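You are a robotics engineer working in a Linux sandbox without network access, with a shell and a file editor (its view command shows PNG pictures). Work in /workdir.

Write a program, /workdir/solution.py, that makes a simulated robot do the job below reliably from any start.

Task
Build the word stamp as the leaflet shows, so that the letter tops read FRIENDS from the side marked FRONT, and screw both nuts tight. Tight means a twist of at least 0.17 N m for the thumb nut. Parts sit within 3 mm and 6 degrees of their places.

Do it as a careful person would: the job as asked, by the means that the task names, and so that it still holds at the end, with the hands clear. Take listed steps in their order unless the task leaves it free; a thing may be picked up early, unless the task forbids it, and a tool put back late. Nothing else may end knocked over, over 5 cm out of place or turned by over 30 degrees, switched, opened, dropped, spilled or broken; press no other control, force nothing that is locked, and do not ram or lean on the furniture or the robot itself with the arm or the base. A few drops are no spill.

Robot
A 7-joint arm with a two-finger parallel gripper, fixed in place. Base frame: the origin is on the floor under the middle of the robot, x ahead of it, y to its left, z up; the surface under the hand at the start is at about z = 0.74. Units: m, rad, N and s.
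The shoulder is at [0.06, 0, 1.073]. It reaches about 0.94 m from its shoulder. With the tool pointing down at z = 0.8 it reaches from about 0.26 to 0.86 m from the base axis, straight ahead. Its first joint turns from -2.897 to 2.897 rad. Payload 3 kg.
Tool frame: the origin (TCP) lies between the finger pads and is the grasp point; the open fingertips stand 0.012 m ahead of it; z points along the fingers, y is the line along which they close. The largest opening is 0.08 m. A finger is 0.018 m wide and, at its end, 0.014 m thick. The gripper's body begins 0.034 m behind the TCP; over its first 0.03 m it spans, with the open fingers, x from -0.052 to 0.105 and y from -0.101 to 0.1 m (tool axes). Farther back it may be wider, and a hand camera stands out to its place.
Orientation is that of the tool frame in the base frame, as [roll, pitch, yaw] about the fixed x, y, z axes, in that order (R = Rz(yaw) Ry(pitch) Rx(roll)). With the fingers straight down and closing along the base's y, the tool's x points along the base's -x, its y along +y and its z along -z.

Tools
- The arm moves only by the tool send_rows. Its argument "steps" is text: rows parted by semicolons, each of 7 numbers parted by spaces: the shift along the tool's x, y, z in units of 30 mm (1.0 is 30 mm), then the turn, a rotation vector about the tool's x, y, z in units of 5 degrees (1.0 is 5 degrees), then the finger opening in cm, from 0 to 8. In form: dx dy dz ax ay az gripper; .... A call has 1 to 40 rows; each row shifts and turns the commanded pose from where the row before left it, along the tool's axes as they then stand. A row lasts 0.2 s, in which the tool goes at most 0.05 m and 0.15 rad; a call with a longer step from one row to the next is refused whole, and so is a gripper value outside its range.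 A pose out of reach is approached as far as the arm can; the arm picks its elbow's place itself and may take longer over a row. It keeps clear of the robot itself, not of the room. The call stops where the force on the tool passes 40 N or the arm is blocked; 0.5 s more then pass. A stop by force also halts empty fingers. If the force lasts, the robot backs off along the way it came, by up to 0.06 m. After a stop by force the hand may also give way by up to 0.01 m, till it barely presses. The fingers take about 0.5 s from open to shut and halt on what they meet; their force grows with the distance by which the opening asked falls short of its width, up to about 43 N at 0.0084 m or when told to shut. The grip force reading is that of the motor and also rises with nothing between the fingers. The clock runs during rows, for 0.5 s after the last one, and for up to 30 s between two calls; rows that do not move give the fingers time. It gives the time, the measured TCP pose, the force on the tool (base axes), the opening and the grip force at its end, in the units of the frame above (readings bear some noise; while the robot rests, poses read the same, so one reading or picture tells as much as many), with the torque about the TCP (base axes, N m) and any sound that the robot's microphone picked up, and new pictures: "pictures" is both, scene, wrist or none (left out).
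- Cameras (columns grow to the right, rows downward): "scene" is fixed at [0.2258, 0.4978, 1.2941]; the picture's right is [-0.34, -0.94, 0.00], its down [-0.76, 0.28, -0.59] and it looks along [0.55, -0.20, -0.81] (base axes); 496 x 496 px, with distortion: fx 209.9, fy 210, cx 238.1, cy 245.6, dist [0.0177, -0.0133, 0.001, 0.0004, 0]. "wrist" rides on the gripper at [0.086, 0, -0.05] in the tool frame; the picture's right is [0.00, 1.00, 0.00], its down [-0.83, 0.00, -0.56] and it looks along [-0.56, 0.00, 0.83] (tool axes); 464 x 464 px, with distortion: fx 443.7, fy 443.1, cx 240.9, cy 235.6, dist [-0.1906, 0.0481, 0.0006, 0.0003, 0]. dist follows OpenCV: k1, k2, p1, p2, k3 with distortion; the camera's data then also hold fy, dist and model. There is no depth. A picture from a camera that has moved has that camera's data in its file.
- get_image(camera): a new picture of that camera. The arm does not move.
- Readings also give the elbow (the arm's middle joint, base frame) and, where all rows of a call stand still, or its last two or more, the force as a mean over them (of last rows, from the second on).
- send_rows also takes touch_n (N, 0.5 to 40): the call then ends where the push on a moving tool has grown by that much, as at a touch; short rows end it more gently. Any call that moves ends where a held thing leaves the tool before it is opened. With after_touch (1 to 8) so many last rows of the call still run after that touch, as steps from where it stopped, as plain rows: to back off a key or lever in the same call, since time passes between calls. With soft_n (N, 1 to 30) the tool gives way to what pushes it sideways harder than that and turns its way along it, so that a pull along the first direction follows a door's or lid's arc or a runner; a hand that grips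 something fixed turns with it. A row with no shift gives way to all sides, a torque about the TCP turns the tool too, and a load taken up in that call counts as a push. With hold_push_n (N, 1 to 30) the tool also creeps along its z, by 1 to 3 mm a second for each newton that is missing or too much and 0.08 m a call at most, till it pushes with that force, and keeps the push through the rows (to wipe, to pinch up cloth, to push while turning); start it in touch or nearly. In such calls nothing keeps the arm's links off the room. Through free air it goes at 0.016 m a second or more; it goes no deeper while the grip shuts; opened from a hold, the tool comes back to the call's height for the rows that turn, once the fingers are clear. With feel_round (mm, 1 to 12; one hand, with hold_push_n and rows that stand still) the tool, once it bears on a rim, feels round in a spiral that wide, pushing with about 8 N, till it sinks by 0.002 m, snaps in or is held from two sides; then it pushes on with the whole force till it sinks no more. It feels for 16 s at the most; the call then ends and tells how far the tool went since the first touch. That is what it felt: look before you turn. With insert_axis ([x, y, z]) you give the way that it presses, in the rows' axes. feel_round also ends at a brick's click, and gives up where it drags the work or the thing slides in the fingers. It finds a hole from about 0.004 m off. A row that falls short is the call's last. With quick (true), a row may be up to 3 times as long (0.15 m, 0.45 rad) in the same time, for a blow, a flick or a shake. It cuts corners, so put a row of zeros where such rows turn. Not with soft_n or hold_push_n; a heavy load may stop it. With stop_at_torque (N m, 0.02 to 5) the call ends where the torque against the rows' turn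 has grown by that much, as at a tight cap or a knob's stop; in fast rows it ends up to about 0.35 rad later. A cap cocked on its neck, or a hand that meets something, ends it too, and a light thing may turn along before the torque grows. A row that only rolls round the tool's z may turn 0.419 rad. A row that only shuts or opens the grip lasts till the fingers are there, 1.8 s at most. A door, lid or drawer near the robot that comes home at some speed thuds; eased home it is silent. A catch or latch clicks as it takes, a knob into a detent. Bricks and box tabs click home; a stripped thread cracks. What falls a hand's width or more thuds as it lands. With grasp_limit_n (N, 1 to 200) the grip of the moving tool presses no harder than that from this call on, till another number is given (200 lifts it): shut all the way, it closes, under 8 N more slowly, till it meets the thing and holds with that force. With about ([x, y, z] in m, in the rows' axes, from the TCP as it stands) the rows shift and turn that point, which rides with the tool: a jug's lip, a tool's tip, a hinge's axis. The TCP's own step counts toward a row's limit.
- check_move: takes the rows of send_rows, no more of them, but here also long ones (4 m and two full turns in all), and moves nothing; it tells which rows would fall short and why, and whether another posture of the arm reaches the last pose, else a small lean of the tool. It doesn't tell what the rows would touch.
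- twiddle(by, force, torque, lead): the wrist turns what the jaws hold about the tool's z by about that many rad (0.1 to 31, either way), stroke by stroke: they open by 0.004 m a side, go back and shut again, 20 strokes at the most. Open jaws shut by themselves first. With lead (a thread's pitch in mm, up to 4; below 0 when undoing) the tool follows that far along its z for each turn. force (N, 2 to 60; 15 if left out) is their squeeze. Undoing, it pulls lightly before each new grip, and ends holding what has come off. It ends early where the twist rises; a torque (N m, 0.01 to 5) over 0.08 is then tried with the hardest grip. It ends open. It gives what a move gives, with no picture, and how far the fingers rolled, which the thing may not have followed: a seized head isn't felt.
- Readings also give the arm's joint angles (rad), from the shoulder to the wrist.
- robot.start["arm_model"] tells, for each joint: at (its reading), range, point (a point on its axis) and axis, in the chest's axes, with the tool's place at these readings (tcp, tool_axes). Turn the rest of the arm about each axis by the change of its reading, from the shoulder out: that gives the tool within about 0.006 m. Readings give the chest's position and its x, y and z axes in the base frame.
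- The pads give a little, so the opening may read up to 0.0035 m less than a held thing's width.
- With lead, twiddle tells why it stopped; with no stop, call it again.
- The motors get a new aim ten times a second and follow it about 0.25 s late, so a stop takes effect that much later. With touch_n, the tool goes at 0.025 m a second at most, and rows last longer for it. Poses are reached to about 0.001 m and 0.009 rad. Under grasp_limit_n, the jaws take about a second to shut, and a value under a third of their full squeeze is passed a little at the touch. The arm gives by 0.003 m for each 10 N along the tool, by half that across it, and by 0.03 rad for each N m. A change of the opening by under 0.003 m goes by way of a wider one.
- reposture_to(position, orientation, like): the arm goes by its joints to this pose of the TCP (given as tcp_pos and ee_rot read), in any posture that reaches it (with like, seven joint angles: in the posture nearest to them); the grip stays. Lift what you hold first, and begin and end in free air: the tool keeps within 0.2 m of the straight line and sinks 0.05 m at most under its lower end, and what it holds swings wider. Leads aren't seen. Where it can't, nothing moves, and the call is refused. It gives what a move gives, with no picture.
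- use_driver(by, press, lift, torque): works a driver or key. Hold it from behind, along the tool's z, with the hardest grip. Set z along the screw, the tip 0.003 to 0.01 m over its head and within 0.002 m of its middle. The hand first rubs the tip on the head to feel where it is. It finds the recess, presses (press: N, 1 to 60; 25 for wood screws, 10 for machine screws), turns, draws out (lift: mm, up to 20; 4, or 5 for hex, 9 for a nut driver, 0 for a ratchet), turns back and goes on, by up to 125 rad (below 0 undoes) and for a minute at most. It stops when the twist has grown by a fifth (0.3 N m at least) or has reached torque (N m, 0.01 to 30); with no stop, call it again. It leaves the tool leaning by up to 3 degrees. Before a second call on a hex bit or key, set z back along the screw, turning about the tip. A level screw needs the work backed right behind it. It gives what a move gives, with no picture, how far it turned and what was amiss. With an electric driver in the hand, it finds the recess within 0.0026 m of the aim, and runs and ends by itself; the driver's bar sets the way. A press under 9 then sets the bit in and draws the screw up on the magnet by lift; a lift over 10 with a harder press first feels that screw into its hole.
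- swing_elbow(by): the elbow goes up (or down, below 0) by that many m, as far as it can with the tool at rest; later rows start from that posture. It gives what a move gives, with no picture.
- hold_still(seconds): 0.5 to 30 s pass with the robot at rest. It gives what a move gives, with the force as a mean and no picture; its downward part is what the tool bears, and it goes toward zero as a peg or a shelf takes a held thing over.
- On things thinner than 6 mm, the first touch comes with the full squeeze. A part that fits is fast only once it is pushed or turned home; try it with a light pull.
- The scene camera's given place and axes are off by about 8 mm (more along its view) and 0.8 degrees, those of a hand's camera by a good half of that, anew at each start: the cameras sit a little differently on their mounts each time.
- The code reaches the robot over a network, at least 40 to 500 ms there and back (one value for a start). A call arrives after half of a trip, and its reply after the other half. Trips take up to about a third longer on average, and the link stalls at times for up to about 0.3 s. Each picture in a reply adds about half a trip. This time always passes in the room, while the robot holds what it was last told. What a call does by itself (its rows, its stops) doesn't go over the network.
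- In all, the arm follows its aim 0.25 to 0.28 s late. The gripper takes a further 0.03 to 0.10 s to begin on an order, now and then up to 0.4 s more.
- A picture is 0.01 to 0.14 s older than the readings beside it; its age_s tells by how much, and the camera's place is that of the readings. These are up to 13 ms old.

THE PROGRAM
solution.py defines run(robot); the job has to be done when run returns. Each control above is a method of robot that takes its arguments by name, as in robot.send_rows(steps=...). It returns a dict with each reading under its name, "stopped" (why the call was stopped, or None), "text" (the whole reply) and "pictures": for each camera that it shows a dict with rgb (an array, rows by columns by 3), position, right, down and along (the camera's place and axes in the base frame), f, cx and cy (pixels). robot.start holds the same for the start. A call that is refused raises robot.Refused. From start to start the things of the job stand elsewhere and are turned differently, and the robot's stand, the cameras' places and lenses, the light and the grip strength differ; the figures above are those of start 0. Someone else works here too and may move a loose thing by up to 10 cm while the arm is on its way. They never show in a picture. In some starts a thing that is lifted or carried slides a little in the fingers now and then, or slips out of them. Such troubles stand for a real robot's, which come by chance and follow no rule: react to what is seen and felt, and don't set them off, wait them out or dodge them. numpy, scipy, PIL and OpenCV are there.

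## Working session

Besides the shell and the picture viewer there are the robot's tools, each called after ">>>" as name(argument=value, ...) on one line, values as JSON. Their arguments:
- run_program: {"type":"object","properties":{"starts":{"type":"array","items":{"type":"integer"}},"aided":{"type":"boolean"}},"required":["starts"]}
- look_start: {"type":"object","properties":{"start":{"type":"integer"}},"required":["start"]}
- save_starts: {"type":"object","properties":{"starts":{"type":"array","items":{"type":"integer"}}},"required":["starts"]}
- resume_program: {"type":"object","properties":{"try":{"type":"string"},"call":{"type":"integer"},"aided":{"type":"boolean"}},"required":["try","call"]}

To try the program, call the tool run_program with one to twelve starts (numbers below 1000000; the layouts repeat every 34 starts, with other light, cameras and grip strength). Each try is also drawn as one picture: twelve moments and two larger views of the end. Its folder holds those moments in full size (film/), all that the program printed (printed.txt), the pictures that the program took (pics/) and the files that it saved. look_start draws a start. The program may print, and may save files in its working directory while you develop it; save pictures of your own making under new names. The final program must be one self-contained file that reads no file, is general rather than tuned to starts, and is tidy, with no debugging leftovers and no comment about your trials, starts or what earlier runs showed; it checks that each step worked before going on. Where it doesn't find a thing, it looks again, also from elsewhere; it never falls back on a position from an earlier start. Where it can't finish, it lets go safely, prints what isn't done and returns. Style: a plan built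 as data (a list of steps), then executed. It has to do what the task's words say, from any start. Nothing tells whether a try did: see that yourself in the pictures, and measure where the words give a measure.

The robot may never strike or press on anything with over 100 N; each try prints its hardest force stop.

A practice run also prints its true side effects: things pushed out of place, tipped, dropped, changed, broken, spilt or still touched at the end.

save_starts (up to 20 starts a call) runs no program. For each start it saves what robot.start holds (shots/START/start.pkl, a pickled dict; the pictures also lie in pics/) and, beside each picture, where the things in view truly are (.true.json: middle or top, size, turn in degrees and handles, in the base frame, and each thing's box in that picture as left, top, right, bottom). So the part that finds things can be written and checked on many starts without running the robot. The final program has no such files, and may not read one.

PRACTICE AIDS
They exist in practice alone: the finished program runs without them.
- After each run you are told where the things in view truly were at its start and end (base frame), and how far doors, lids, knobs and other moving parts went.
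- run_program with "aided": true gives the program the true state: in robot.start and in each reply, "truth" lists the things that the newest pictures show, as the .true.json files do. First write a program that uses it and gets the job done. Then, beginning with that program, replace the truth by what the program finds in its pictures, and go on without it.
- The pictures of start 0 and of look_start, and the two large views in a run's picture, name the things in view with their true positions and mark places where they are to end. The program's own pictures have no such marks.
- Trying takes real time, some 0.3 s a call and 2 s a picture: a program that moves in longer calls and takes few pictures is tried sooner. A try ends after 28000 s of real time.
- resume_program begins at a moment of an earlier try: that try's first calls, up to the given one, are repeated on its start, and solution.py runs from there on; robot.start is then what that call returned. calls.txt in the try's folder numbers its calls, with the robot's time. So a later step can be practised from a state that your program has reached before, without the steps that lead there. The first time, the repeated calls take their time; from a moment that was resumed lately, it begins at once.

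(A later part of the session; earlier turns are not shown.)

View /workdir/dev/a.png

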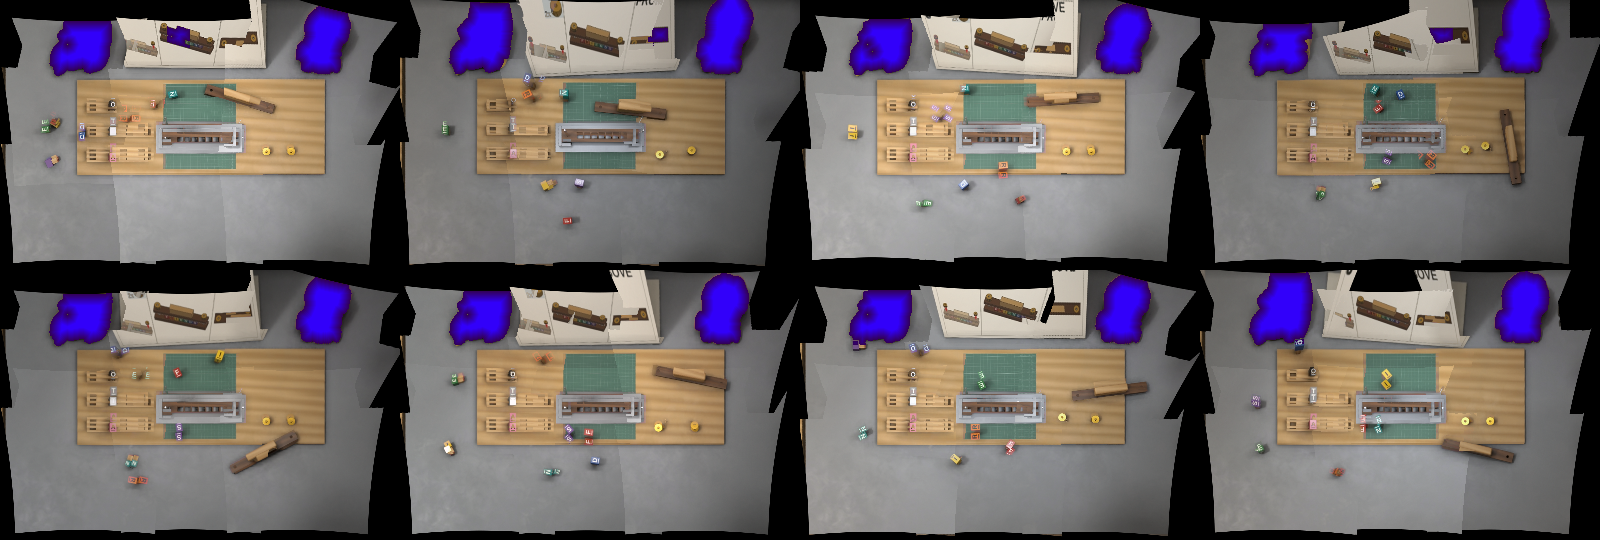

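```bash
cd /workdir; ls; wc -l src/*; cat src/a_base.py src/b_kit.py
```

```text
dev
pics
runs
shots
solution.py
src
start0
  127 src/a_base.py
  181 src/b_kit.py
  230 src/c_view.py
  237 src/d_find.py
  134 src/e_arm.py
  163 src/f_bench.py
  120 src/g_hold.py
 1192 total
"""Builds the word stamp FRIENDS: seven letter pegs, the handle bar and two thumb nuts.

Poses are 4 x 4 matrices in the bench frame. Its origin is the middle of the letter frame's top,
x runs along the word, y away from the FRONT side and z up. Lengths are in m, angles in degrees.
"""
from dataclasses import dataclass, replace
from functools import cached_property, lru_cache
from itertools import combinations, compress, product

import cv2
import numpy as np
from numpy.linalg import inv, norm
from scipy.spatial import ConvexHull
from scipy.spatial.transform import Rotation


class Trouble(Exception):
    """A step did not work out."""


# ---------------------------------------------------------------- geometry

UP = np.array([0.0, 0.0, 1.0])


def pose(axes=np.eye(3), origin=(0, 0, 0)):
    T = np.eye(4)
    T[:3, :3], T[:3, 3] = axes, origin
    return T


def shift(x=0.0, y=0.0, z=0.0):
    return pose(origin=(x, y, z))


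def turn(axis, angle):
    return pose(Rotation.from_euler(axis, angle, degrees=True).as_matrix())


def twist(d):
    """The pose given by a shift (m) and a rotation vector (rad)."""
    return pose(cv2.Rodrigues(np.array(d[3:6], float))[0], d[:3])


def rotvec(T):
    return Rotation.from_matrix(T[..., :3, :3]).as_rotvec()


def apply(T, points):
    return np.asarray(points) @ T[:3, :3].T + T[:3, 3]


def unit(v):
    return v / np.maximum(norm(v, axis=-1, keepdims=True), 1e-12)


def angle_between(a, b):
    return np.degrees(np.arccos(np.clip(np.sum(unit(a) * unit(b), -1), -1, 1)))


def raising(direction):
    """The least turn that makes a direction point up."""
    axis = np.cross(direction, UP)
    axis = unit(axis) if norm(axis) > 1e-6 else np.array([0.0, 1.0, 0.0])
    return twist([0, 0, 0, *axis * np.radians(angle_between(direction, UP))])


def heading_of(v):
    return np.degrees(np.arctan2(v[1], v[0]))


def wrap(angle):
    return (angle + 180) % 360 - 180


def hand_pose(point, heading, lean=0.0):
    """Fingers down at point, the camera facing heading; a positive lean lifts the camera's side."""
    return shift(*point) @ turn("z", heading) @ turn("y", 180 + lean)


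def span(*limits):
    """A box (pose, half sizes) from its x, y and z ranges."""
    low, high = np.array(limits, float).T
    return shift(*(low + high) / 2), (high - low) / 2


def placed(T, boxes):
    return [(T @ B, half) for B, half in boxes]


def swollen(boxes, margin):
    return [(B, half + margin) for B, half in boxes]


def skin(boxes, step):
    """Points that cover the faces of boxes."""
    points = []
    for B, half in boxes:
        ticks = [np.linspace(-h, h, int(np.ceil(2 * h / step)) + 1) for h in half]
        grid = np.stack(np.meshgrid(*ticks), -1).reshape(-1, 3)
        points.append(apply(B, grid[np.isclose(abs(grid), half).any(1)]))
    return np.vstack(points)


def distance(points, boxes):
    """The least distance from any of the points to any of the boxes."""
    low, high, least = points.min(0), points.max(0), 0.05
    for B, half in boxes:
        reach = abs(B[:3, :3]) @ half + least
        if np.all(B[:3, 3] + reach > low) and np.all(B[:3, 3] - reach < high):
            outside = np.maximum(abs((points - B[:3, 3]) @ B[:3, :3]) - half, 0)
            least = min(least, np.sqrt(np.einsum("ij,ij->i", outside, outside).min()))
    return least


def hidden(points, eye, boxes):
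    """Which points have one of the boxes between them and the eye."""
    covered = np.zeros(len(points), bool)
    for B, half in boxes:
        start = (points - B[:3, 3]) @ B[:3, :3]
        way = (eye - points) @ B[:3, :3] + 1e-12
        a, b = (1e-4 - half - start) / way, (half - 1e-4 - start) / way
        leave = np.maximum(a, b).min(1)
        covered |= (np.minimum(a, b).max(1) < leave) & (leave > 0)
    return covered


# ---------------------------------------------------------------- the kit and the hand

@dataclass
class Prism:
    """An upright piece of a thing: its paint, its outline (counterclockwise) and its lower and upper level."""
    paint: str
    outline: np.ndarray
    low: float
    high: float
    hole: bool = False

    def ring(self, z):
        return np.c_[self.outline, np.full(len(self.outline), z)]

    @cached_property
    def corners(self):
        return np.vstack([self.ring(self.low), self.ring(self.high)])

    @cached_property
    def box(self):
        return span(*zip(self.corners.min(0), self.corners.max(0)))

    def edges(self, eye, step):
        """Points on the edges that face the eye, their tangents, and which lie on the silhouette."""
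        top, bottom = self.ring(self.high), self.ring(self.low)
        side = np.roll(top, -1, 0) - top
        facing = np.sum(np.cross(side, [0, 0, 1]) * (eye - top), 1) > 0
        if self.high == self.low:
            lines = [(top, side, np.full(len(top), eye[2] > self.high), False)]
        else:
            before = np.roll(facing, 1)
            creased = ~(facing & before) | (len(top) == 4)
            lines = [(top, side, facing, eye[2] > self.high), (bottom, side, facing, eye[2] < self.low),
                     (bottom, top - bottom, facing & creased, before & creased)]
        starts, ways = (np.vstack([line[k] for line in lines]) for k in (0, 1))
        faces = np.concatenate([one.astype(int) + other for _, _, one, other in lines])
        counts = np.where(faces > 0, np.clip(norm(ways, axis=1) / step, 1, 60), 0).astype(int)
        line = np.repeat(np.arange(len(counts)), counts)
        share = (np.arange(len(line)) - (counts.cumsum() - counts)[line] + 1) / (counts[line] + 1)
        return starts[line] + share[:, None] * ways[line], unit(ways[line]), faces[line] == 1


def block(paint, half_x, half_y, low, high, at=(0, 0), hole=False):
    return Prism(paint, np.array([(1, 1), (-1, 1), (-1, -1), (1, -1)]) * (half_x, half_y) + at, low, high, hole)


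def disc(paint, radius, low, high, at=(0, 0), hole=False):
    angles = np.radians(np.arange(0, 360, 12 if radius > 0.005 else 22.5))
    return Prism(paint, radius * np.c_[np.cos(angles), np.sin(angles)] + at, low, high, hole)


@dataclass
class Site:
    """Where a part can be gripped: a frame whose y is the closing line, the half sizes (x, z) of the face
    that a pad meets, the width between the pads, and how little it is liked."""
    frame: np.ndarray
    face: tuple
    width: float
    cost: float = 0.0


@dataclass(eq=False)
class Part:
    """A loose part. It is known by its first piece and may lie as in rests. It can be fitted from the
    hand poses in fitting (each with a cost), which grip it as the first site does."""
    name: str
    pieces: list
    rests: list
    sites: list
    fitting: list
    seat: np.ndarray
    letter: str = ""
    pose: np.ndarray = None
    fitted: bool = False

    @property
    def shape(self):
        return [piece.box for piece in self.pieces if not piece.hole]

    @property
    def corners(self):
        return np.vstack([piece.corners for piece in self.pieces])

    @property
    def middle(self):
        return self.pieces[0].box[0][:3, 3]

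    @property
    def length(self):
        return 2 * self.pieces[0].box[1][0]

    @property
    def long(self):
        return self.length > 0.1

    def boxes(self):
        return placed(self.pose, self.shape)


BOARD_Z, TABLE_Z = -0.030, -0.039
SOCKET_PITCH, STUD_X, STUD_TOP, THREAD_TOP, THREAD_PITCH = 0.0195, 0.092, 0.045, 0.034, 0.001
PEG_TOP, PEG_LENGTH, BAR_TOP, NUT_HEIGHT = 0.018, 0.0368, 0.028, 0.015
WORD = dict(zip("FRIENDS", ("red", "orange", "yellow", "green", "teal", "blue", "purple")))


def make_peg(letter):
    """A peg's origin is the middle of its top; it reads along x."""
    pieces = [block(WORD[letter], 0.0087, 0.0119, -0.0177, 0), block("wood", 0.00725, 0.00725, -0.035, -0.0177),
              block("rubber", 0.00645, 0.00645, -PEG_LENGTH, -0.035)]
    rests = [np.eye(4), turn("x", 180), turn("y", 90), turn("x", 90), turn("x", 73)]
    sites = [*[Site(shift(z=-0.0088) @ turn("z", a), (0.0087, 0.0088), 0.0238) for a in (0, 180)],
             *[Site(shift(z=-0.0088) @ turn("z", a), (0.0119, 0.0088), 0.0174) for a in (90, 270)],
             *[Site(shift(z=-PEG_LENGTH / 2) @ turn("x", a), (0.0064, 0.0064), PEG_LENGTH, 1) for a in (90, 270)]]
    fitting = [(hand_pose((x, 0, z), heading), (heading == 0) + 200 * (x + z + 0.001))
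               for x, z, heading in product((0.003, 0.006), (-0.004, -0.001, 0.002), (180, 0))]
    seat = shift((list(WORD).index(letter) - 3) * SOCKET_PITCH, 0, PEG_TOP)
    return Part(f"peg {letter}", pieces, rests, sites, fitting, seat, letter)


def make_bar():
    """The bar's origin is the middle of its underside."""
    pieces = [block("brown", 0.108, 0.014, 0, 0.01), block("wood", 0.044, 0.0098, 0.01, 0.031),
              *[disc("brown", 0.0034, 0.01, 0.01, (x, 0), True) for x in (-STUD_X, STUD_X)]]
    sites = [*[Site(turn("z", a) @ shift(x, 0, 0.021) @ turn("x", roll), (0.009, 0.007), 0.0198, 10 * abs(x) + abs(roll) / 6)
               for x, a, roll in product((0, -0.03, 0.03), (0, 180), (0, -10, 10, -20, 20))],
             *[Site(turn("z", a) @ shift(x, 0, 0.005), (0.009, 0.005), 0.028, 25 * abs(x))
               for x, a in product((-0.095, -0.065, 0.065, 0.095), (0, 180))]]
    fitting = [(turn("z", a) @ hand_pose((x, 0, 0.025), 180), 20 * abs(x - 0.022))
               for x, a in product((0.022, 0.01, 0, -0.015, -0.028, 0.03), (0, 180))]
    return Part("handle bar", pieces, [np.eye(4)], sites, fitting, shift(z=PEG_TOP))


def make_nut(name, x):
    """A nut's origin is the middle of its flat side."""
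    pieces = [disc("brass", 0.0108, -0.01, 0), disc("brass", 0.006, -NUT_HEIGHT, -0.01),
              disc("brass", 0.0031, 0, 0, hole=True)]
    rests = [np.eye(4), turn("x", 180), turn("x", 90), turn("x", 45)]
    sites = [Site(shift(z=-0.005) @ turn("z", a), (0.003, 0.005), 0.0216) for a in range(0, 360, 15)]
    fitting = [(hand_pose((0, 0, z), a), 200 * z) for z, a in product((0, 0.003), range(0, 360, 15))]
    return Part(name, pieces, rests, sites, fitting, shift(x, 0, BAR_TOP + NUT_HEIGHT))


FRAME = block("brown", 0.108, 0.018, -0.014, 0)
SOCKETS = [block("brown", 0.00765, 0.00765, 0, 0, (k * SOCKET_PITCH, 0), True) for k in range(-3, 4)]
STUDS = [disc("steel", 0.003, 0, STUD_TOP, (x, 0)) for x in (-STUD_X, STUD_X)]
PLATE = block("steel", 0.1298, 0.0416, BOARD_Z, -0.0226)
MAT = block("mat", 0.11, 0.128, BOARD_Z, BOARD_Z, (0, 0.035))
LANDMARKS = [FRAME, *SOCKETS, *STUDS, PLATE, MAT]
BOARD = span((-0.37, 0.37), (-0.105, 0.175), (TABLE_Z - 0.02, BOARD_Z))
TABLE = span((-2, 2), (-2, 2), (TABLE_Z - 0.2, TABLE_Z))
WALLS = [span((0.57, 0.8), (-2, 2), (-1, 1)), span((-2, 2), (0.41, 0.6), (-1, 1))]
CLUTTER = span((-0.6, 0.6), (-0.4, 0.42), (TABLE_Z, 0.022))
CLAMP = span((-0.118, 0.118), (-0.028, 0.028), (BOARD_Z, -0.004))
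RACKS = [span((-0.345, end), (y - 0.016, y + 0.016), (BOARD_Z, -0.018))
         for y, end in ((-0.05, -0.15), (0.02, -0.15), (0.09, -0.254))]
RACK_SLOTS = [(x, y) for y, n in ((-0.05, 4), (0.02, 4), (0.09, 2)) for x in -0.326 + 0.0522 * np.arange(n)]
PINS = [span((x - 0.002, x + 0.002), (-0.042, -0.038), (BOARD_Z, -0.019)) for x in (0.20, 0.27)]
FIXTURES = [FRAME.box, PLATE.box, CLAMP, *[stud.box for stud in STUDS], *RACKS, *PINS]

# The hand, in the tool frame.
CAMERA = shift(0.086, 0, -0.05) @ turn("y", -34.2) @ turn("z", 90)
HAND_BODY = skin([span((-0.022, 0.022), (-0.102, 0.102), (-0.06, -0.034)),
                  span((-0.032, 0.032), (-0.102, 0.102), (-0.16, -0.06)),
                  span((-0.053, -0.03), (-0.025, 0.025), (-0.095, -0.047)),
                  (CAMERA @ shift(z=-0.011), np.array([0.02, 0.014, 0.013]))], 0.006)
HAND_NECK = skin([span((-0.047, 0.047), (-0.047, 0.047), (-0.29, -0.1))], 0.02)


def fingers(gap):
    """The two fingers as boxes in the tool frame."""
    finger = [span((-0.009, 0.009), (gap / 2, gap / 2 + 0.014), (-0.012, 0.012)),
              span((-0.0105, 0.0105), (gap / 2 + 0.002, gap / 2 + 0.021), (-0.022, -0.012)),
              span((-0.0105, 0.0105), (gap / 2, gap / 2 + 0.027), (-0.036, -0.022))]
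    return finger + placed(turn("z", 180), finger)


def floor_under(point):
    """The level of the board or the table under a point."""
    return BOARD_Z if np.all(abs(point - BOARD[0][:3, 3])[:2] < BOARD[1][:2]) else TABLE_Z
```

```bash
cd /workdir; cat src/c_view.py src/d_find.py
```

```text
# ---------------------------------------------------------------- pictures

# Each paint's ranges of hue (degrees) and saturation, under white light.
PAINTS = {
    "red": [(-7, 14, 0.25, 1)], "orange": [(18, 29.5, 0.64, 1)], "yellow": [(40.5, 52, 0.45, 1)],
    "green": [(88, 135, 0.2, 1)], "teal": [(162, 188, 0.25, 1)], "blue": [(200, 234, 0.14, 1)],
    "purple": [(258, 332, 0.11, 1)], "rubber": [(-2, 18, 0.35, 1)], "wood": [(29, 39, 0.33, 0.7)],
    "brown": [(15, 28.5, 0.15, 0.62)], "brass": [(31, 47, 0.68, 1), (42, 68, 0.25, 1)],
    "mat": [(136, 162, 0.13, 0.4)], "steel": [(-360, 360, -1, 0.12)], "paper": [(30, 75, 0.055, 0.24)],
}


class View:
    """A picture with its camera's pose. mount corrects the given pose, in the camera's axes."""

    def __init__(self, picture, place=np.eye(4), mount=np.zeros(6), white=np.ones(3), hand=np.eye(4), gap=None):
        self.picture, self.paints = picture, {}
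        self.rgb = (picture["rgb"] / white).astype(np.float32)
        self.given = pose(np.c_[picture["right"], picture["down"], picture["along"]], picture["position"])
        self.focal = np.array([picture["f"], picture.get("fy", picture["f"])])
        self.centre = np.array([picture["cx"], picture["cy"]])
        self.dist = np.array(picture.get("dist", np.zeros(5)), float)
        self.hand, self.gap = hand, gap
        self.locate(place, mount)

    def locate(self, place, mount):
        self.place, self.pose = place, inv(place) @ self.given @ twist(mount)
        self.eye = self.pose[:3, 3]
        return self

    @property
    def fingers(self):
        return [] if self.gap is None else swollen(placed(inv(self.place) @ self.hand, fingers(self.gap)), 0.001)

    def project(self, points):
        d = (np.asarray(points) - self.eye) @ self.pose[:3, :3]
        depth = np.maximum(d[..., 2], 1e-3)
        x, y = d[..., 0] / depth, d[..., 1] / depth
        k1, k2, p1, p2, k3 = self.dist
        r = np.minimum(x * x + y * y, 3.0)
        gain = 1 + r * (k1 + r * (k2 + r * k3))
        bent = [x * gain + 2 * p1 * x * y + p2 * (r + 2 * x * x), y * gain + p1 * (r + 2 * y * y) + 2 * p2 * x * y]
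        return np.clip(np.stack(bent, -1) * self.focal + self.centre, -2000, 2000)

    def ray(self, pixel):
        flat = (np.array(pixel, float) - self.centre) / self.focal
        x, y = cv2.undistortPoints(flat.reshape(1, 1, 2), np.eye(3), self.dist).ravel()
        return unit(self.pose[:3, :3] @ [x, y, 1])

    def scale(self, point):
        """Pixels per metre at a point."""
        return self.focal[0] / norm(point - self.eye)

    def inside(self, pixels, margin=4):
        return np.all((pixels > margin) & (pixels < np.array(self.rgb.shape[1::-1]) - margin), -1)

    def rectify(self, image, xs, ys, z):
        """The image as seen from above on the level z; rows follow ys, columns xs."""
        X, Y = np.meshgrid(xs, ys)
        return sample(image, self.project(np.stack([X, Y, np.full_like(X, z)], -1)), cv2.BORDER_CONSTANT)

    @cached_property
    def hsv(self):
        return cv2.cvtColor(cv2.GaussianBlur(self.rgb, (0, 0), 0.7) / 255, cv2.COLOR_RGB2HSV).transpose(2, 0, 1)

    @cached_property
    def clear(self):
        """1 where the fingers don't cover the picture."""
        mask = np.ones(self.rgb.shape[:2], np.float32)
        for box in self.fingers:
            fill(mask, self.project(skin([box], 1.0)), 0)
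        return mask

    def painted(self, paint, near=None):
        """How much each pixel looks like a paint, from 0 to 1. Print on a thing at near is painted over."""
        size = 1 if near is None else 2 * int(0.0017 * self.scale(near)) + 3
        if (paint, size) not in self.paints:
            hue, saturation, value = self.hsv
            match = np.zeros_like(hue)
            for first, last, pale, deep in PAINTS[paint]:
                inside = np.minimum(((last - first) / 2 - abs(wrap(hue - (first + last) / 2))) / 3,
                                    np.minimum(saturation - pale, deep + 0.05 * (deep == 1) - saturation) / 0.08)
                match = np.maximum(match, np.clip(np.minimum(inside + 0.5, value / 0.05 - 1), 0, 1))
            kernel = cv2.getStructuringElement(cv2.MORPH_ELLIPSE, (size, size))
            self.paints[paint, size] = cv2.morphologyEx(match * self.clear, cv2.MORPH_CLOSE, kernel)
        return self.paints[paint, size]


def white_point(views):
    """The light's tint, from the grey table."""
    pixels = np.vstack([view.picture["rgb"][::4, ::4].reshape(-1, 3) for view in views]).astype(float)
    high, low = pixels.max(1), pixels.min(1)
    grey = pixels[(low > 0.8 * high) & (high > 60) & (high < 225)]
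    return np.median(grey / grey.mean(1, keepdims=True), 0)


def fill(image, pixels, value):
    cv2.fillConvexPoly(image, cv2.convexHull(np.round(pixels * 8).astype(np.int32)), value, shift=3)


def sample(image, pixels, border=cv2.BORDER_REPLICATE):
    grid = pixels.astype(np.float32).reshape(len(pixels), -1, 2)
    values = cv2.remap(image, grid, None, cv2.INTER_LINEAR, borderMode=border)
    return values.reshape(pixels.shape[:-1] + image.shape[2:])


# ---------------------------------------------------------------- fitting a known shape to pictures

def visible_edges(view, pieces, T, blockers):
    """For each piece of a thing at T: its edge points in sight, their pixels, the picture's way out of the
    piece at each, and which of them lie on its silhouette."""
    eye, blockers = apply(inv(T), view.eye), placed(inv(T), list(blockers) + view.fingers)
    for piece in pieces:
        middle = piece.box[0][:3, 3]
        points, tangents, rim = piece.edges(eye, 5 / view.scale(apply(T, middle)))
        solids = [other.box for other in pieces if other is not piece and other.high > other.low]
        pixels = view.project(apply(T, points))
        keep = view.inside(pixels) & ~hidden(points, eye, solids + blockers)
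        if keep.any():
            across = unit(view.project(apply(T, points + 1e-4 * tangents)) - pixels)[:, ::-1] * [1, -1]
            outward = np.sum(across * (view.project(apply(T, points + 0.01 * (points - middle))) - pixels), 1)
            across *= np.where((outward < 0) != piece.hole, -1, 1)[:, None]
            yield piece, points[keep], pixels[keep], across[keep], rim[keep]


def find_steps(image, pixels, across, reach, falling):
    """Near each pixel, the offset of the image's steepest fall (or change), and its height."""
    offsets = np.arange(-reach - 1, reach + 1.01, 0.5)
    line = pixels[:, None] + offsets[:, None] * across[:, None]
    profile = sum(sample(image, line + k * (across[:, ::-1] * [1, -1])[:, None]) for k in (-1, 0, 1)) / 3
    steps, offsets = profile[:, :-4] - profile[:, 4:], offsets[2:-2]
    steps = steps if falling else norm(steps, axis=-1)
    rows, i = np.arange(len(steps)), (steps * np.exp(-0.5 * (offsets / reach) ** 2)).argmax(1)
    inner = np.clip(i, 1, len(offsets) - 2)
    a, b, c = (steps[rows, inner + k] for k in (-1, 0, 1))
    return offsets[inner] + 0.5 * np.clip(0.5 * (a - c) / np.minimum(a - 2 * b + c, -1e-6), -1, 1), b * (i == inner)


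def edge_marks(view, pieces, T, blockers, reach):
    """Pairs a thing's edge points with edges in the picture: over a wide reach with the ends of its paint,
    over a narrow one with any change of colour. Gives points, pixels and directions, and the points' count."""
    marks, count = [np.zeros((0, 7))], 0
    for piece, points, pixels, across, rim in visible_edges(view, pieces, T, blockers):
        if reach > 3:
            offset, height = find_steps(paint_of(view, piece, T), pixels, across, reach, True)
            use = rim & (height > 0.25)
        else:
            offset, height = find_steps(view.rgb, pixels, across, reach, False)
            use = height > 7
        marks.append(np.c_[points, pixels + offset[:, None] * across, across][use])
        count += len(points)
    return np.vstack(marks), count


def paint_of(view, piece, T):
    return view.painted(piece.paint, T[:3, 3] if piece.paint in WORD.values() else None)


def misses(view, T, marks):
    """How far, in pixels, the marked points of a thing at T lie off their edges."""
    return np.sum((view.project(apply(T, marks[:, :3])) - marks[:, 3:5]) * marks[:, 5:], 1)


def robust_fit(residuals, spreads, tolerance, start):
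    """The parameters, each with its expected spread about 0, that suit the residuals best."""
    spreads = np.maximum(spreads, 1e-9)
    d = start / spreads
    base = residuals(start) / tolerance
    J = np.stack([(residuals((d + 1e-3 * e) * spreads) / tolerance - base) / 1e-3 for e in np.eye(len(d))], 1)
    step = np.zeros(len(d))
    for slack in (16, 8, 4, 2, 1, 1, 1, 1):
        weighed = J.T / (1 + (base + J @ step) ** 2 / slack)
        step = -np.linalg.solve(weighed @ J + np.eye(len(d)), weighed @ base + d)
    return (d + step) * spreads


def refine(views, pieces, T, spreads, blockers=(), reaches=(10, 7, 4, 2.5, 2), axes=np.eye(3)):
    """Moves a thing from T till its edges meet those in the views; gives its pose and the share of edges met.
    spreads are its expected shifts (m) and turns (rad) along and about the axes."""
    pivot, d = pose(axes, apply(T, pieces[0].box[0][:3, 3])), np.zeros(6)

    def moved(d):
        return pivot @ twist(d) @ inv(pivot) @ T

    def residuals(d):
        trial = moved(d)
        return np.concatenate([misses(view, trial, m) for view, m in zip(views, marks)])

    for reach in reaches:
        marks, counts = zip(*[edge_marks(view, pieces, moved(d), blockers, reach) for view in views])
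        d = robust_fit(residuals, spreads, 0.3 * reach, d)
    return moved(d), np.sum(abs(residuals(d)) < 1.2) / max(sum(counts), 1)


def slide_onto_paint(view, pieces, T, reach, blockers=()):
    """Shifts a thing level, by up to reach, to where its silhouette best meets the ends of its paint."""
    step = max(2 / view.scale(T[:3, 3]), reach / 12)
    ticks = np.arange(-reach, reach + step / 2, step)
    moves = np.stack(np.meshgrid(ticks, ticks, [0.0]), -1).reshape(-1, 1, 3)
    score = -norm(moves[:, 0], axis=1) / reach
    for piece, points, _, across, rim in visible_edges(view, pieces, T, blockers):
        if rim.any():
            paint, pixels = paint_of(view, piece, T), view.project(apply(T, points[rim]) + moves)
            fall = sample(paint, pixels - 3 * across[rim]) - sample(paint, pixels + 3 * across[rim])
            score += np.sum(fall * view.inside(pixels), 1)
    return shift(*moves[score.argmax(), 0]) @ T


def agreement(view, pieces, T):
    """The area (m2) of a thing at T that shows the right paint less that which doesn't, and the whole area."""
    height = apply(inv(T), view.eye)[2]
    pieces = sorted((p for p in pieces if not p.hole or height > p.high), key=lambda p: -abs(height - (p.low + p.high) / 2))
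    hulls = [view.project(apply(T, piece.corners)) for piece in pieces]
    size = view.rgb.shape[1::-1]
    low, high = np.clip(np.vstack(hulls).min(0), 0, size).astype(int), np.clip(np.vstack(hulls).max(0) + 2, 0, size).astype(int)
    if min(high - low) < 1:
        return np.zeros(2)
    window = np.s_[low[1]:high[1], low[0]:high[0]]
    labels, sums = np.zeros((high - low)[::-1], np.uint8), np.zeros(2)
    for k, hull in enumerate(hulls, 1):
        fill(labels, hull - low, k)
    labels[view.clear[window] == 0] = 0
    for k, piece in enumerate(pieces, 1):
        if not piece.hole:
            paint = paint_of(view, piece, T)[window][labels == k]
            weight = {"wood": 0.4, "rubber": 1.5}.get(piece.paint, 1.0)
            sums += weight * np.array([2 * paint.sum() - paint.size, paint.size])
    return sums / view.scale(T[:3, 3]) ** 2


# ---------------------------------------------------------------- finding things

CELL = 0.003
MAP_X, MAP_Y = np.arange(-0.6, 0.6, CELL), np.arange(-0.39, 0.42, CELL)
MAP = np.stack(np.meshgrid(MAP_X, MAP_Y, [0.0]), -1)[:, :, 0]


def over(points, box, margin=0.0):
    """Which points lie over or under a box."""
    return np.all(abs(apply(inv(box[0]), points))[..., :2] < box[1][:2] + margin, -1)


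def sightings(part, views, taken):
    """Rough poses where the views show the part's paint in a patch of its size, the likeliest first.
    The boxes in taken are left out."""
    main, long = part.pieces[0], part.long
    seen = np.max([view.rectify(paint_of(view, main, np.eye(4)), MAP_X, MAP_Y, -0.022 if long else -0.012)
                   for view in views], 0)
    seen[np.any([over(MAP, box) for box in taken], 0)] = 0
    ticks = np.arange(-1, 1.001, 1 / round((part.length / 2 + 0.03) / CELL))
    grid = np.stack(np.meshgrid(ticks, ticks, [0.0]), -1)[:, :, 0] * (len(ticks) // 2) * CELL
    yaws, scores = np.arange(0, 180, 3 if long else 45), []
    for yaw in yaws:
        local = apply(turn("z", -yaw), grid)
        inside = over(local, main.box) & ~(long & (abs(local[..., 0]) < 0.045))
        around = over(local, main.box, 0.012 if long else 0.022) & ~over(local, main.box, 0.004 if long else 0.012)
        scores.append(cv2.filter2D(seen, -1, inside / inside.sum() - 1.5 * around / around.sum()))
    best, found = np.max(scores, 0), []
    while best.max() > 0.25 and len(found) < 4:
        i = np.unravel_index(best.argmax(), best.shape)
        level = floor_under(MAP[i]) + (0.005 if long else 0.018)
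        found.append(shift(*MAP[i][:2], level) @ turn("z", yaws[np.argmax([s[i] for s in scores])]) @ shift(*-part.middle))
        best[norm(MAP - MAP[i], axis=-1) < 0.012 + part.length / 2] = 0
    return found


def patch_ray(view, part, near):
    """The ray to the middle of the patch of a part's paint near a point, or None."""
    paint, scale = paint_of(view, part.pieces[0], shift(*near)), view.scale(near)
    solid = cv2.morphologyEx(np.uint8(paint > 0.5), cv2.MORPH_OPEN, np.ones((3, 3), np.uint8))
    bridge = 2 * int((0.008 if part.letter else 0.001) * scale) + 1
    solid = cv2.morphologyEx(solid, cv2.MORPH_CLOSE, np.ones((bridge, bridge), np.uint8))
    best = (0.05, None)
    for contour in cv2.findContours(solid, cv2.RETR_EXTERNAL, cv2.CHAIN_APPROX_SIMPLE)[0]:
        moments = cv2.moments(cv2.convexHull(contour))
        area = moments["m00"] / scale ** 2 / 0.0005
        if area > 0.15:
            middle = np.array([moments["m10"], moments["m01"]]) / moments["m00"]
            weight = min(area, 1 / area) * np.exp(-0.5 * (norm(middle - view.project(near)) / scale / 0.02) ** 2)
            best = max(best, (weight, view.ray(middle)), key=lambda b: b[0])
    return best[1]


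def lettering(views, part, T):
    """How well the top of a peg at T shows its letter and underline, from -1 to 1; None if it is out of sight."""
    ink = np.zeros((200, 200), np.uint8)
    cv2.putText(ink, part.letter, (30, 160), cv2.FONT_HERSHEY_SIMPLEX, 5, 255, 19)
    x, y, width, height = cv2.boundingRect(ink)
    half = 5 if part.letter == "I" else 22
    template = np.zeros((88, 62), np.float32)
    template[12:64, 31 - half:31 + half] = cv2.resize(ink[y:y + height, x:x + width], (2 * half, 52))
    template[73:80, 7:55] = 255
    template = cv2.GaussianBlur(template, (0, 0), 2.5) * (-1 if part.pieces[0].paint in ("orange", "yellow") else 1)
    face = apply(T, np.stack(np.meshgrid(np.arange(-30.5, 31), np.arange(43.5, -44, -1), [0.0]), -1)[:, :, 0] * 0.00025)
    scores = []
    for view in views:
        pixels = view.project(face)
        if angle_between(view.eye - T[:3, 3], T[:3, 2]) < 72 and view.inside(pixels, 0).all():
            patch = sample(view.rgb.sum(-1), pixels)
            scores.append(cv2.matchTemplate(patch, template[3:-3, 3:-3], cv2.TM_CCOEFF_NORMED).max())
    return max(scores, default=None)


def judge(views, part, T):
    """Turns a peg at T to the way its letter reads. Gives the pose and its merit, in m2 of matching paint."""
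    merit = sum(agreement(view, part.pieces, T)[0] for view in views) / len(views)
    if part.letter and lettering(views, part, T) is not None:
        reading, T = max(((lettering(views, part, U), U) for U in (T, T @ turn("z", 180))), key=lambda r: r[0])
        merit += 0.0003 * (reading - 0.35)
    return T, merit


def recognise(views, part, rough, blockers):
    """The pose of a part near a rough one, from views of several sides; None if they don't show it."""
    near = apply(rough, part.middle)
    if part.long:
        trials = [slide_onto_paint(view, part.pieces, rough @ turn("z", a), 0.015) for view in views for a in (-2, 2)]
    else:
        rays = [(view.eye, way) for view in views if (way := patch_ray(view, part, near)) is not None]
        if len(rays) < 2:
            return None
        crosses = [np.eye(3) - np.outer(way, way) for _, way in rays]
        near = np.linalg.solve(sum(crosses) + 0.01 * np.eye(3), sum(c @ r[0] for c, r in zip(crosses, rays)) + 0.01 * near)
        trials = []
        for rest in part.rests:
            poses = [shift(*near) @ turn("z", yaw) @ rest @ shift(*-part.middle) for yaw in range(0, 360, 12)]
            merits = np.array([sum(agreement(view, part.pieces, T)[0] for view in views) for T in poses])
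            peaks = [k for k in np.argsort(-merits) if merits[k] >= max(merits[k - 1], merits[(k + 1) % len(poses)])]
            trials += [poses[k] for k in peaks[:3]]
    best = (-np.inf, None, 0)
    for trial in trials:
        T, share = refine(views, part.pieces, trial, [0.006] * 3 + [0.03, 0.03, 0.1], blockers)
        T, merit = judge(views, part, T)
        lowest = apply(T, part.corners)[:, 2].min() - floor_under(apply(T, part.middle))
        merit += 0.0004 * share - 0.02 * max(-lowest - 0.003, 0) - 0.01 * np.clip(lowest - 0.003, 0, 0.006)
        best = max(best, (merit, T, share), key=lambda b: b[0])
    return squared_up(part, best[1]) if shows(views, part, *best[1:]) else None


def shows(views, part, T, share):
    """Whether paint, edges and letter in the views bear out a part's pose."""
    matching, whole = sum(agreement(view, part.pieces, T) for view in views)
    reading = lettering(views, part, T) if part.letter else None
    return matching > 0.3 * whole > 0 and share > 0.35 and (reading is None or reading > 0.4)


def squared_up(part, T):
    """The pose with a slight tilt, which is the measuring's own, taken out."""
    axes = [2] if part.pieces[0].paint == "brass" else [0, 1, 2]
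    up = max((sign * T[:3, k] for k in axes for sign in (-1, 1)), key=lambda axis: axis[2])
    if angle_between(up, UP) > (0.8 if part.long else 6):
        return T
    pivot = shift(*apply(T, part.middle))
    return pivot @ raising(up) @ inv(pivot) @ T


def follow(view, part, blockers):
    """The pose of a part that may have shifted a little, from one more view; None if it isn't there."""
    T = slide_onto_paint(view, part.pieces, part.pose, 0.008, blockers)
    T, share = refine([view], part.pieces, T, [0.003, 0.003, 0.0002, 0, 0, 0.003 if part.long else 0.03], blockers, (5, 2.5, 2))
    return T if shows([view], part, T, share) else None


def find_board(view, z):
    """The bench frame as a picture in the base frame shows it (wooden board, green mat), and how well."""
    cell, size = 0.006, 70
    xs, ys = np.arange(-0.7, 1.5, cell), np.arange(-1.4, 1.4, cell)
    seen = view.rectify(np.ones(view.rgb.shape[:2], np.float32), xs, ys, z) > 0.99
    red, green, blue = view.rgb.transpose(2, 0, 1) / (view.rgb.sum(-1) + 40)
    maps = [view.rectify(feature, xs, ys, z) for feature in (red - blue, green - red)]
    maps = [np.where(seen, flat - np.median(flat[seen]), 0).astype(np.float32) for flat in maps]
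    ticks = np.arange(-size, size + 1) * cell
    grid = np.stack(np.meshgrid(ticks, ticks, [0.0]), -1)[:, :, 0]
    X, Y = np.meshgrid(xs[size:-size], ys[size:-size])
    best = (-np.inf, None)
    for yaw in range(-180, 180, 2):
        local = apply(turn("z", -yaw), grid)
        metal, board = over(local, PLATE.box), over(local, BOARD)
        mat, around = over(local, MAT.box) & ~metal, over(local, BOARD, 0.04) & ~board
        metal, mat, around, wood = (area / area.sum() for area in (metal, mat, around, board & ~mat & ~metal))
        templates = wood - (around + mat) / 2, 2 * mat - wood - (around + metal) / 2
        score = sum(cv2.matchTemplate(m, t.astype(np.float32), cv2.TM_CCORR) for m, t in zip(maps, templates))
        back = turn("z", yaw)[:2, 1]
        score[(X * back[0] + Y * back[1] < 0) | (np.hypot(X, Y) > 1.0)] = -1
        i = np.unravel_index(score.argmax(), score.shape)
        if score[i] > best[0]:
            best = (score[i], shift(X[i], Y[i], z - BOARD_Z) @ turn("z", yaw))
    return best[1], best[0]


def fit_board(view, reach, blockers=()):
    """Where one view shows the board, in the bench frame as it stands, and the share of its edges met."""
    blockers, T = [CLAMP, *blockers], np.eye(4)
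    if reach > 0.015:
        spins = [slide_onto_paint(view, LANDMARKS, turn("z", a), reach, blockers) for a in range(-4, 5, 2)]
        T = max((refine([view], LANDMARKS, T, [0.01, 0.01, 0.01, 0, 0, 0.03], blockers) for T in spins), key=lambda r: r[1])[0]
    elif reach > 0.003:
        T = slide_onto_paint(view, LANDMARKS, T, reach, blockers)
    return refine([view], LANDMARKS, T, [reach / 3, reach / 3, reach / 40, 0, 0, reach], blockers, (7, 4, 2.5, 2))


def calibrate(views, place, mount, level_spread):
    """Fits the board's place and the wrist camera's mount together; also gives the share of edges met."""
    marks, count = [], 0
    for view in views:
        T, _ = fit_board(view.locate(place, mount), 0.014)
        T, _ = refine([view], LANDMARKS, T, [0.006] * 3 + [0.01] * 3, [CLAMP])
        found, expected = edge_marks(view, LANDMARKS, T, [CLAMP], 2)
        marks.append(found)
        count += expected

    def moved(d):
        return place @ twist([*d[:3], 0, 0, d[3]]), mount + d[4:]

    def residuals(d):
        return np.concatenate([misses(view.locate(*moved(d)), np.eye(4), m) for view, m in zip(views, marks)])

    d = np.zeros(10)
    for tolerance in (5, 2, 0.6, 0.6):
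        d = robust_fit(residuals, [0.02, 0.02, level_spread, 0.05, *[0.005] * 3, *[0.008] * 3], tolerance, d)
    return *moved(d), np.sum(abs(residuals(d)) < 1.2) / max(count, 1)


def leaflet_box(x, y, yaw, half_width):
    """The leaflet, which leans back from the middle of its lower edge at x, y."""
    return shift(x, y, TABLE_Z) @ turn("z", yaw) @ turn("x", 54) @ shift(0, 0.165, -0.03), np.array([half_width, 0.17, 0.033])


def find_leaflet(views):
    """The leaflet's box from its lower edge, or None."""
    paper = np.max([view.rectify(view.painted("paper"), MAP_X, MAP_Y, TABLE_Z) for view in views], 0) > 0.5
    paper = cv2.morphologyEx(np.uint8(paper & (MAP[..., 1] > 0.17)), cv2.MORPH_CLOSE, np.ones((3, 3), np.uint8))
    paper = cv2.morphologyEx(paper, cv2.MORPH_OPEN, np.ones((5, 5), np.uint8)) > 0
    xs, ys = MAP_X[paper.any(0)], MAP_Y[paper.argmax(0)][paper.any(0)]
    if len(xs) < 0.3 / CELL:
        return None
    slope = max(np.arange(-0.15, 0.151, 0.01), key=lambda k: np.sum(abs(ys - k * xs - np.median(ys - k * xs)) < CELL))
    level = np.median(ys - slope * xs)
    left, right = xs[abs(ys - slope * xs - level) < 3 * CELL][[0, -1]]
    middle = (left + right) / 2
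    return leaflet_box(middle, level + slope * middle - CELL, np.degrees(slope), 0.215 + abs(right - left - 0.42) / 2)


def find_cloths(views):
    """A height map of the big coloured things that lie beside the board."""
    shown, coloured = np.zeros(MAP.shape[:2]), np.zeros(MAP.shape[:2])
    for view in views:
        shown += view.rectify(view.clear, MAP_X, MAP_Y, TABLE_Z) > 0.99
        coloured += view.rectify(view.clear * (view.hsv[1] > 0.35), MAP_X, MAP_Y, TABLE_Z) > 0.5
    cloth = np.uint8((coloured > 0.6 * shown) & ~over(MAP, BOARD, 0.004) & (abs(MAP[..., 0]) < 0.55))
    cores = cv2.morphologyEx(cloth, cv2.MORPH_OPEN, np.ones((13, 13), np.uint8))
    cloth &= cv2.dilate(cores, np.ones((11, 11), np.uint8))
    depth = cv2.distanceTransform(cloth, cv2.DIST_L2, 3) * CELL
    return np.where(cloth, TABLE_Z + np.minimum(0.008 + 1.5 * depth, 0.06), -1.0)


def find_spares(views):
    """Boxes for the pegs that stand in the racks."""
    spares = []
    for x, y in RACK_SLOTS:
        box = span((x - 0.009, x + 0.009), (y - 0.012, y + 0.012), (BOARD_Z, 0.007))
        top = skin([span((x - 0.005, x + 0.005), (y - 0.008, y + 0.008), (0.007, 0.007))], 0.002)
        if all(sample(view.painted("wood"), view.project(top), cv2.BORDER_CONSTANT).mean() < 0.6 for view in views):
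            spares.append(box)
    return spares
```

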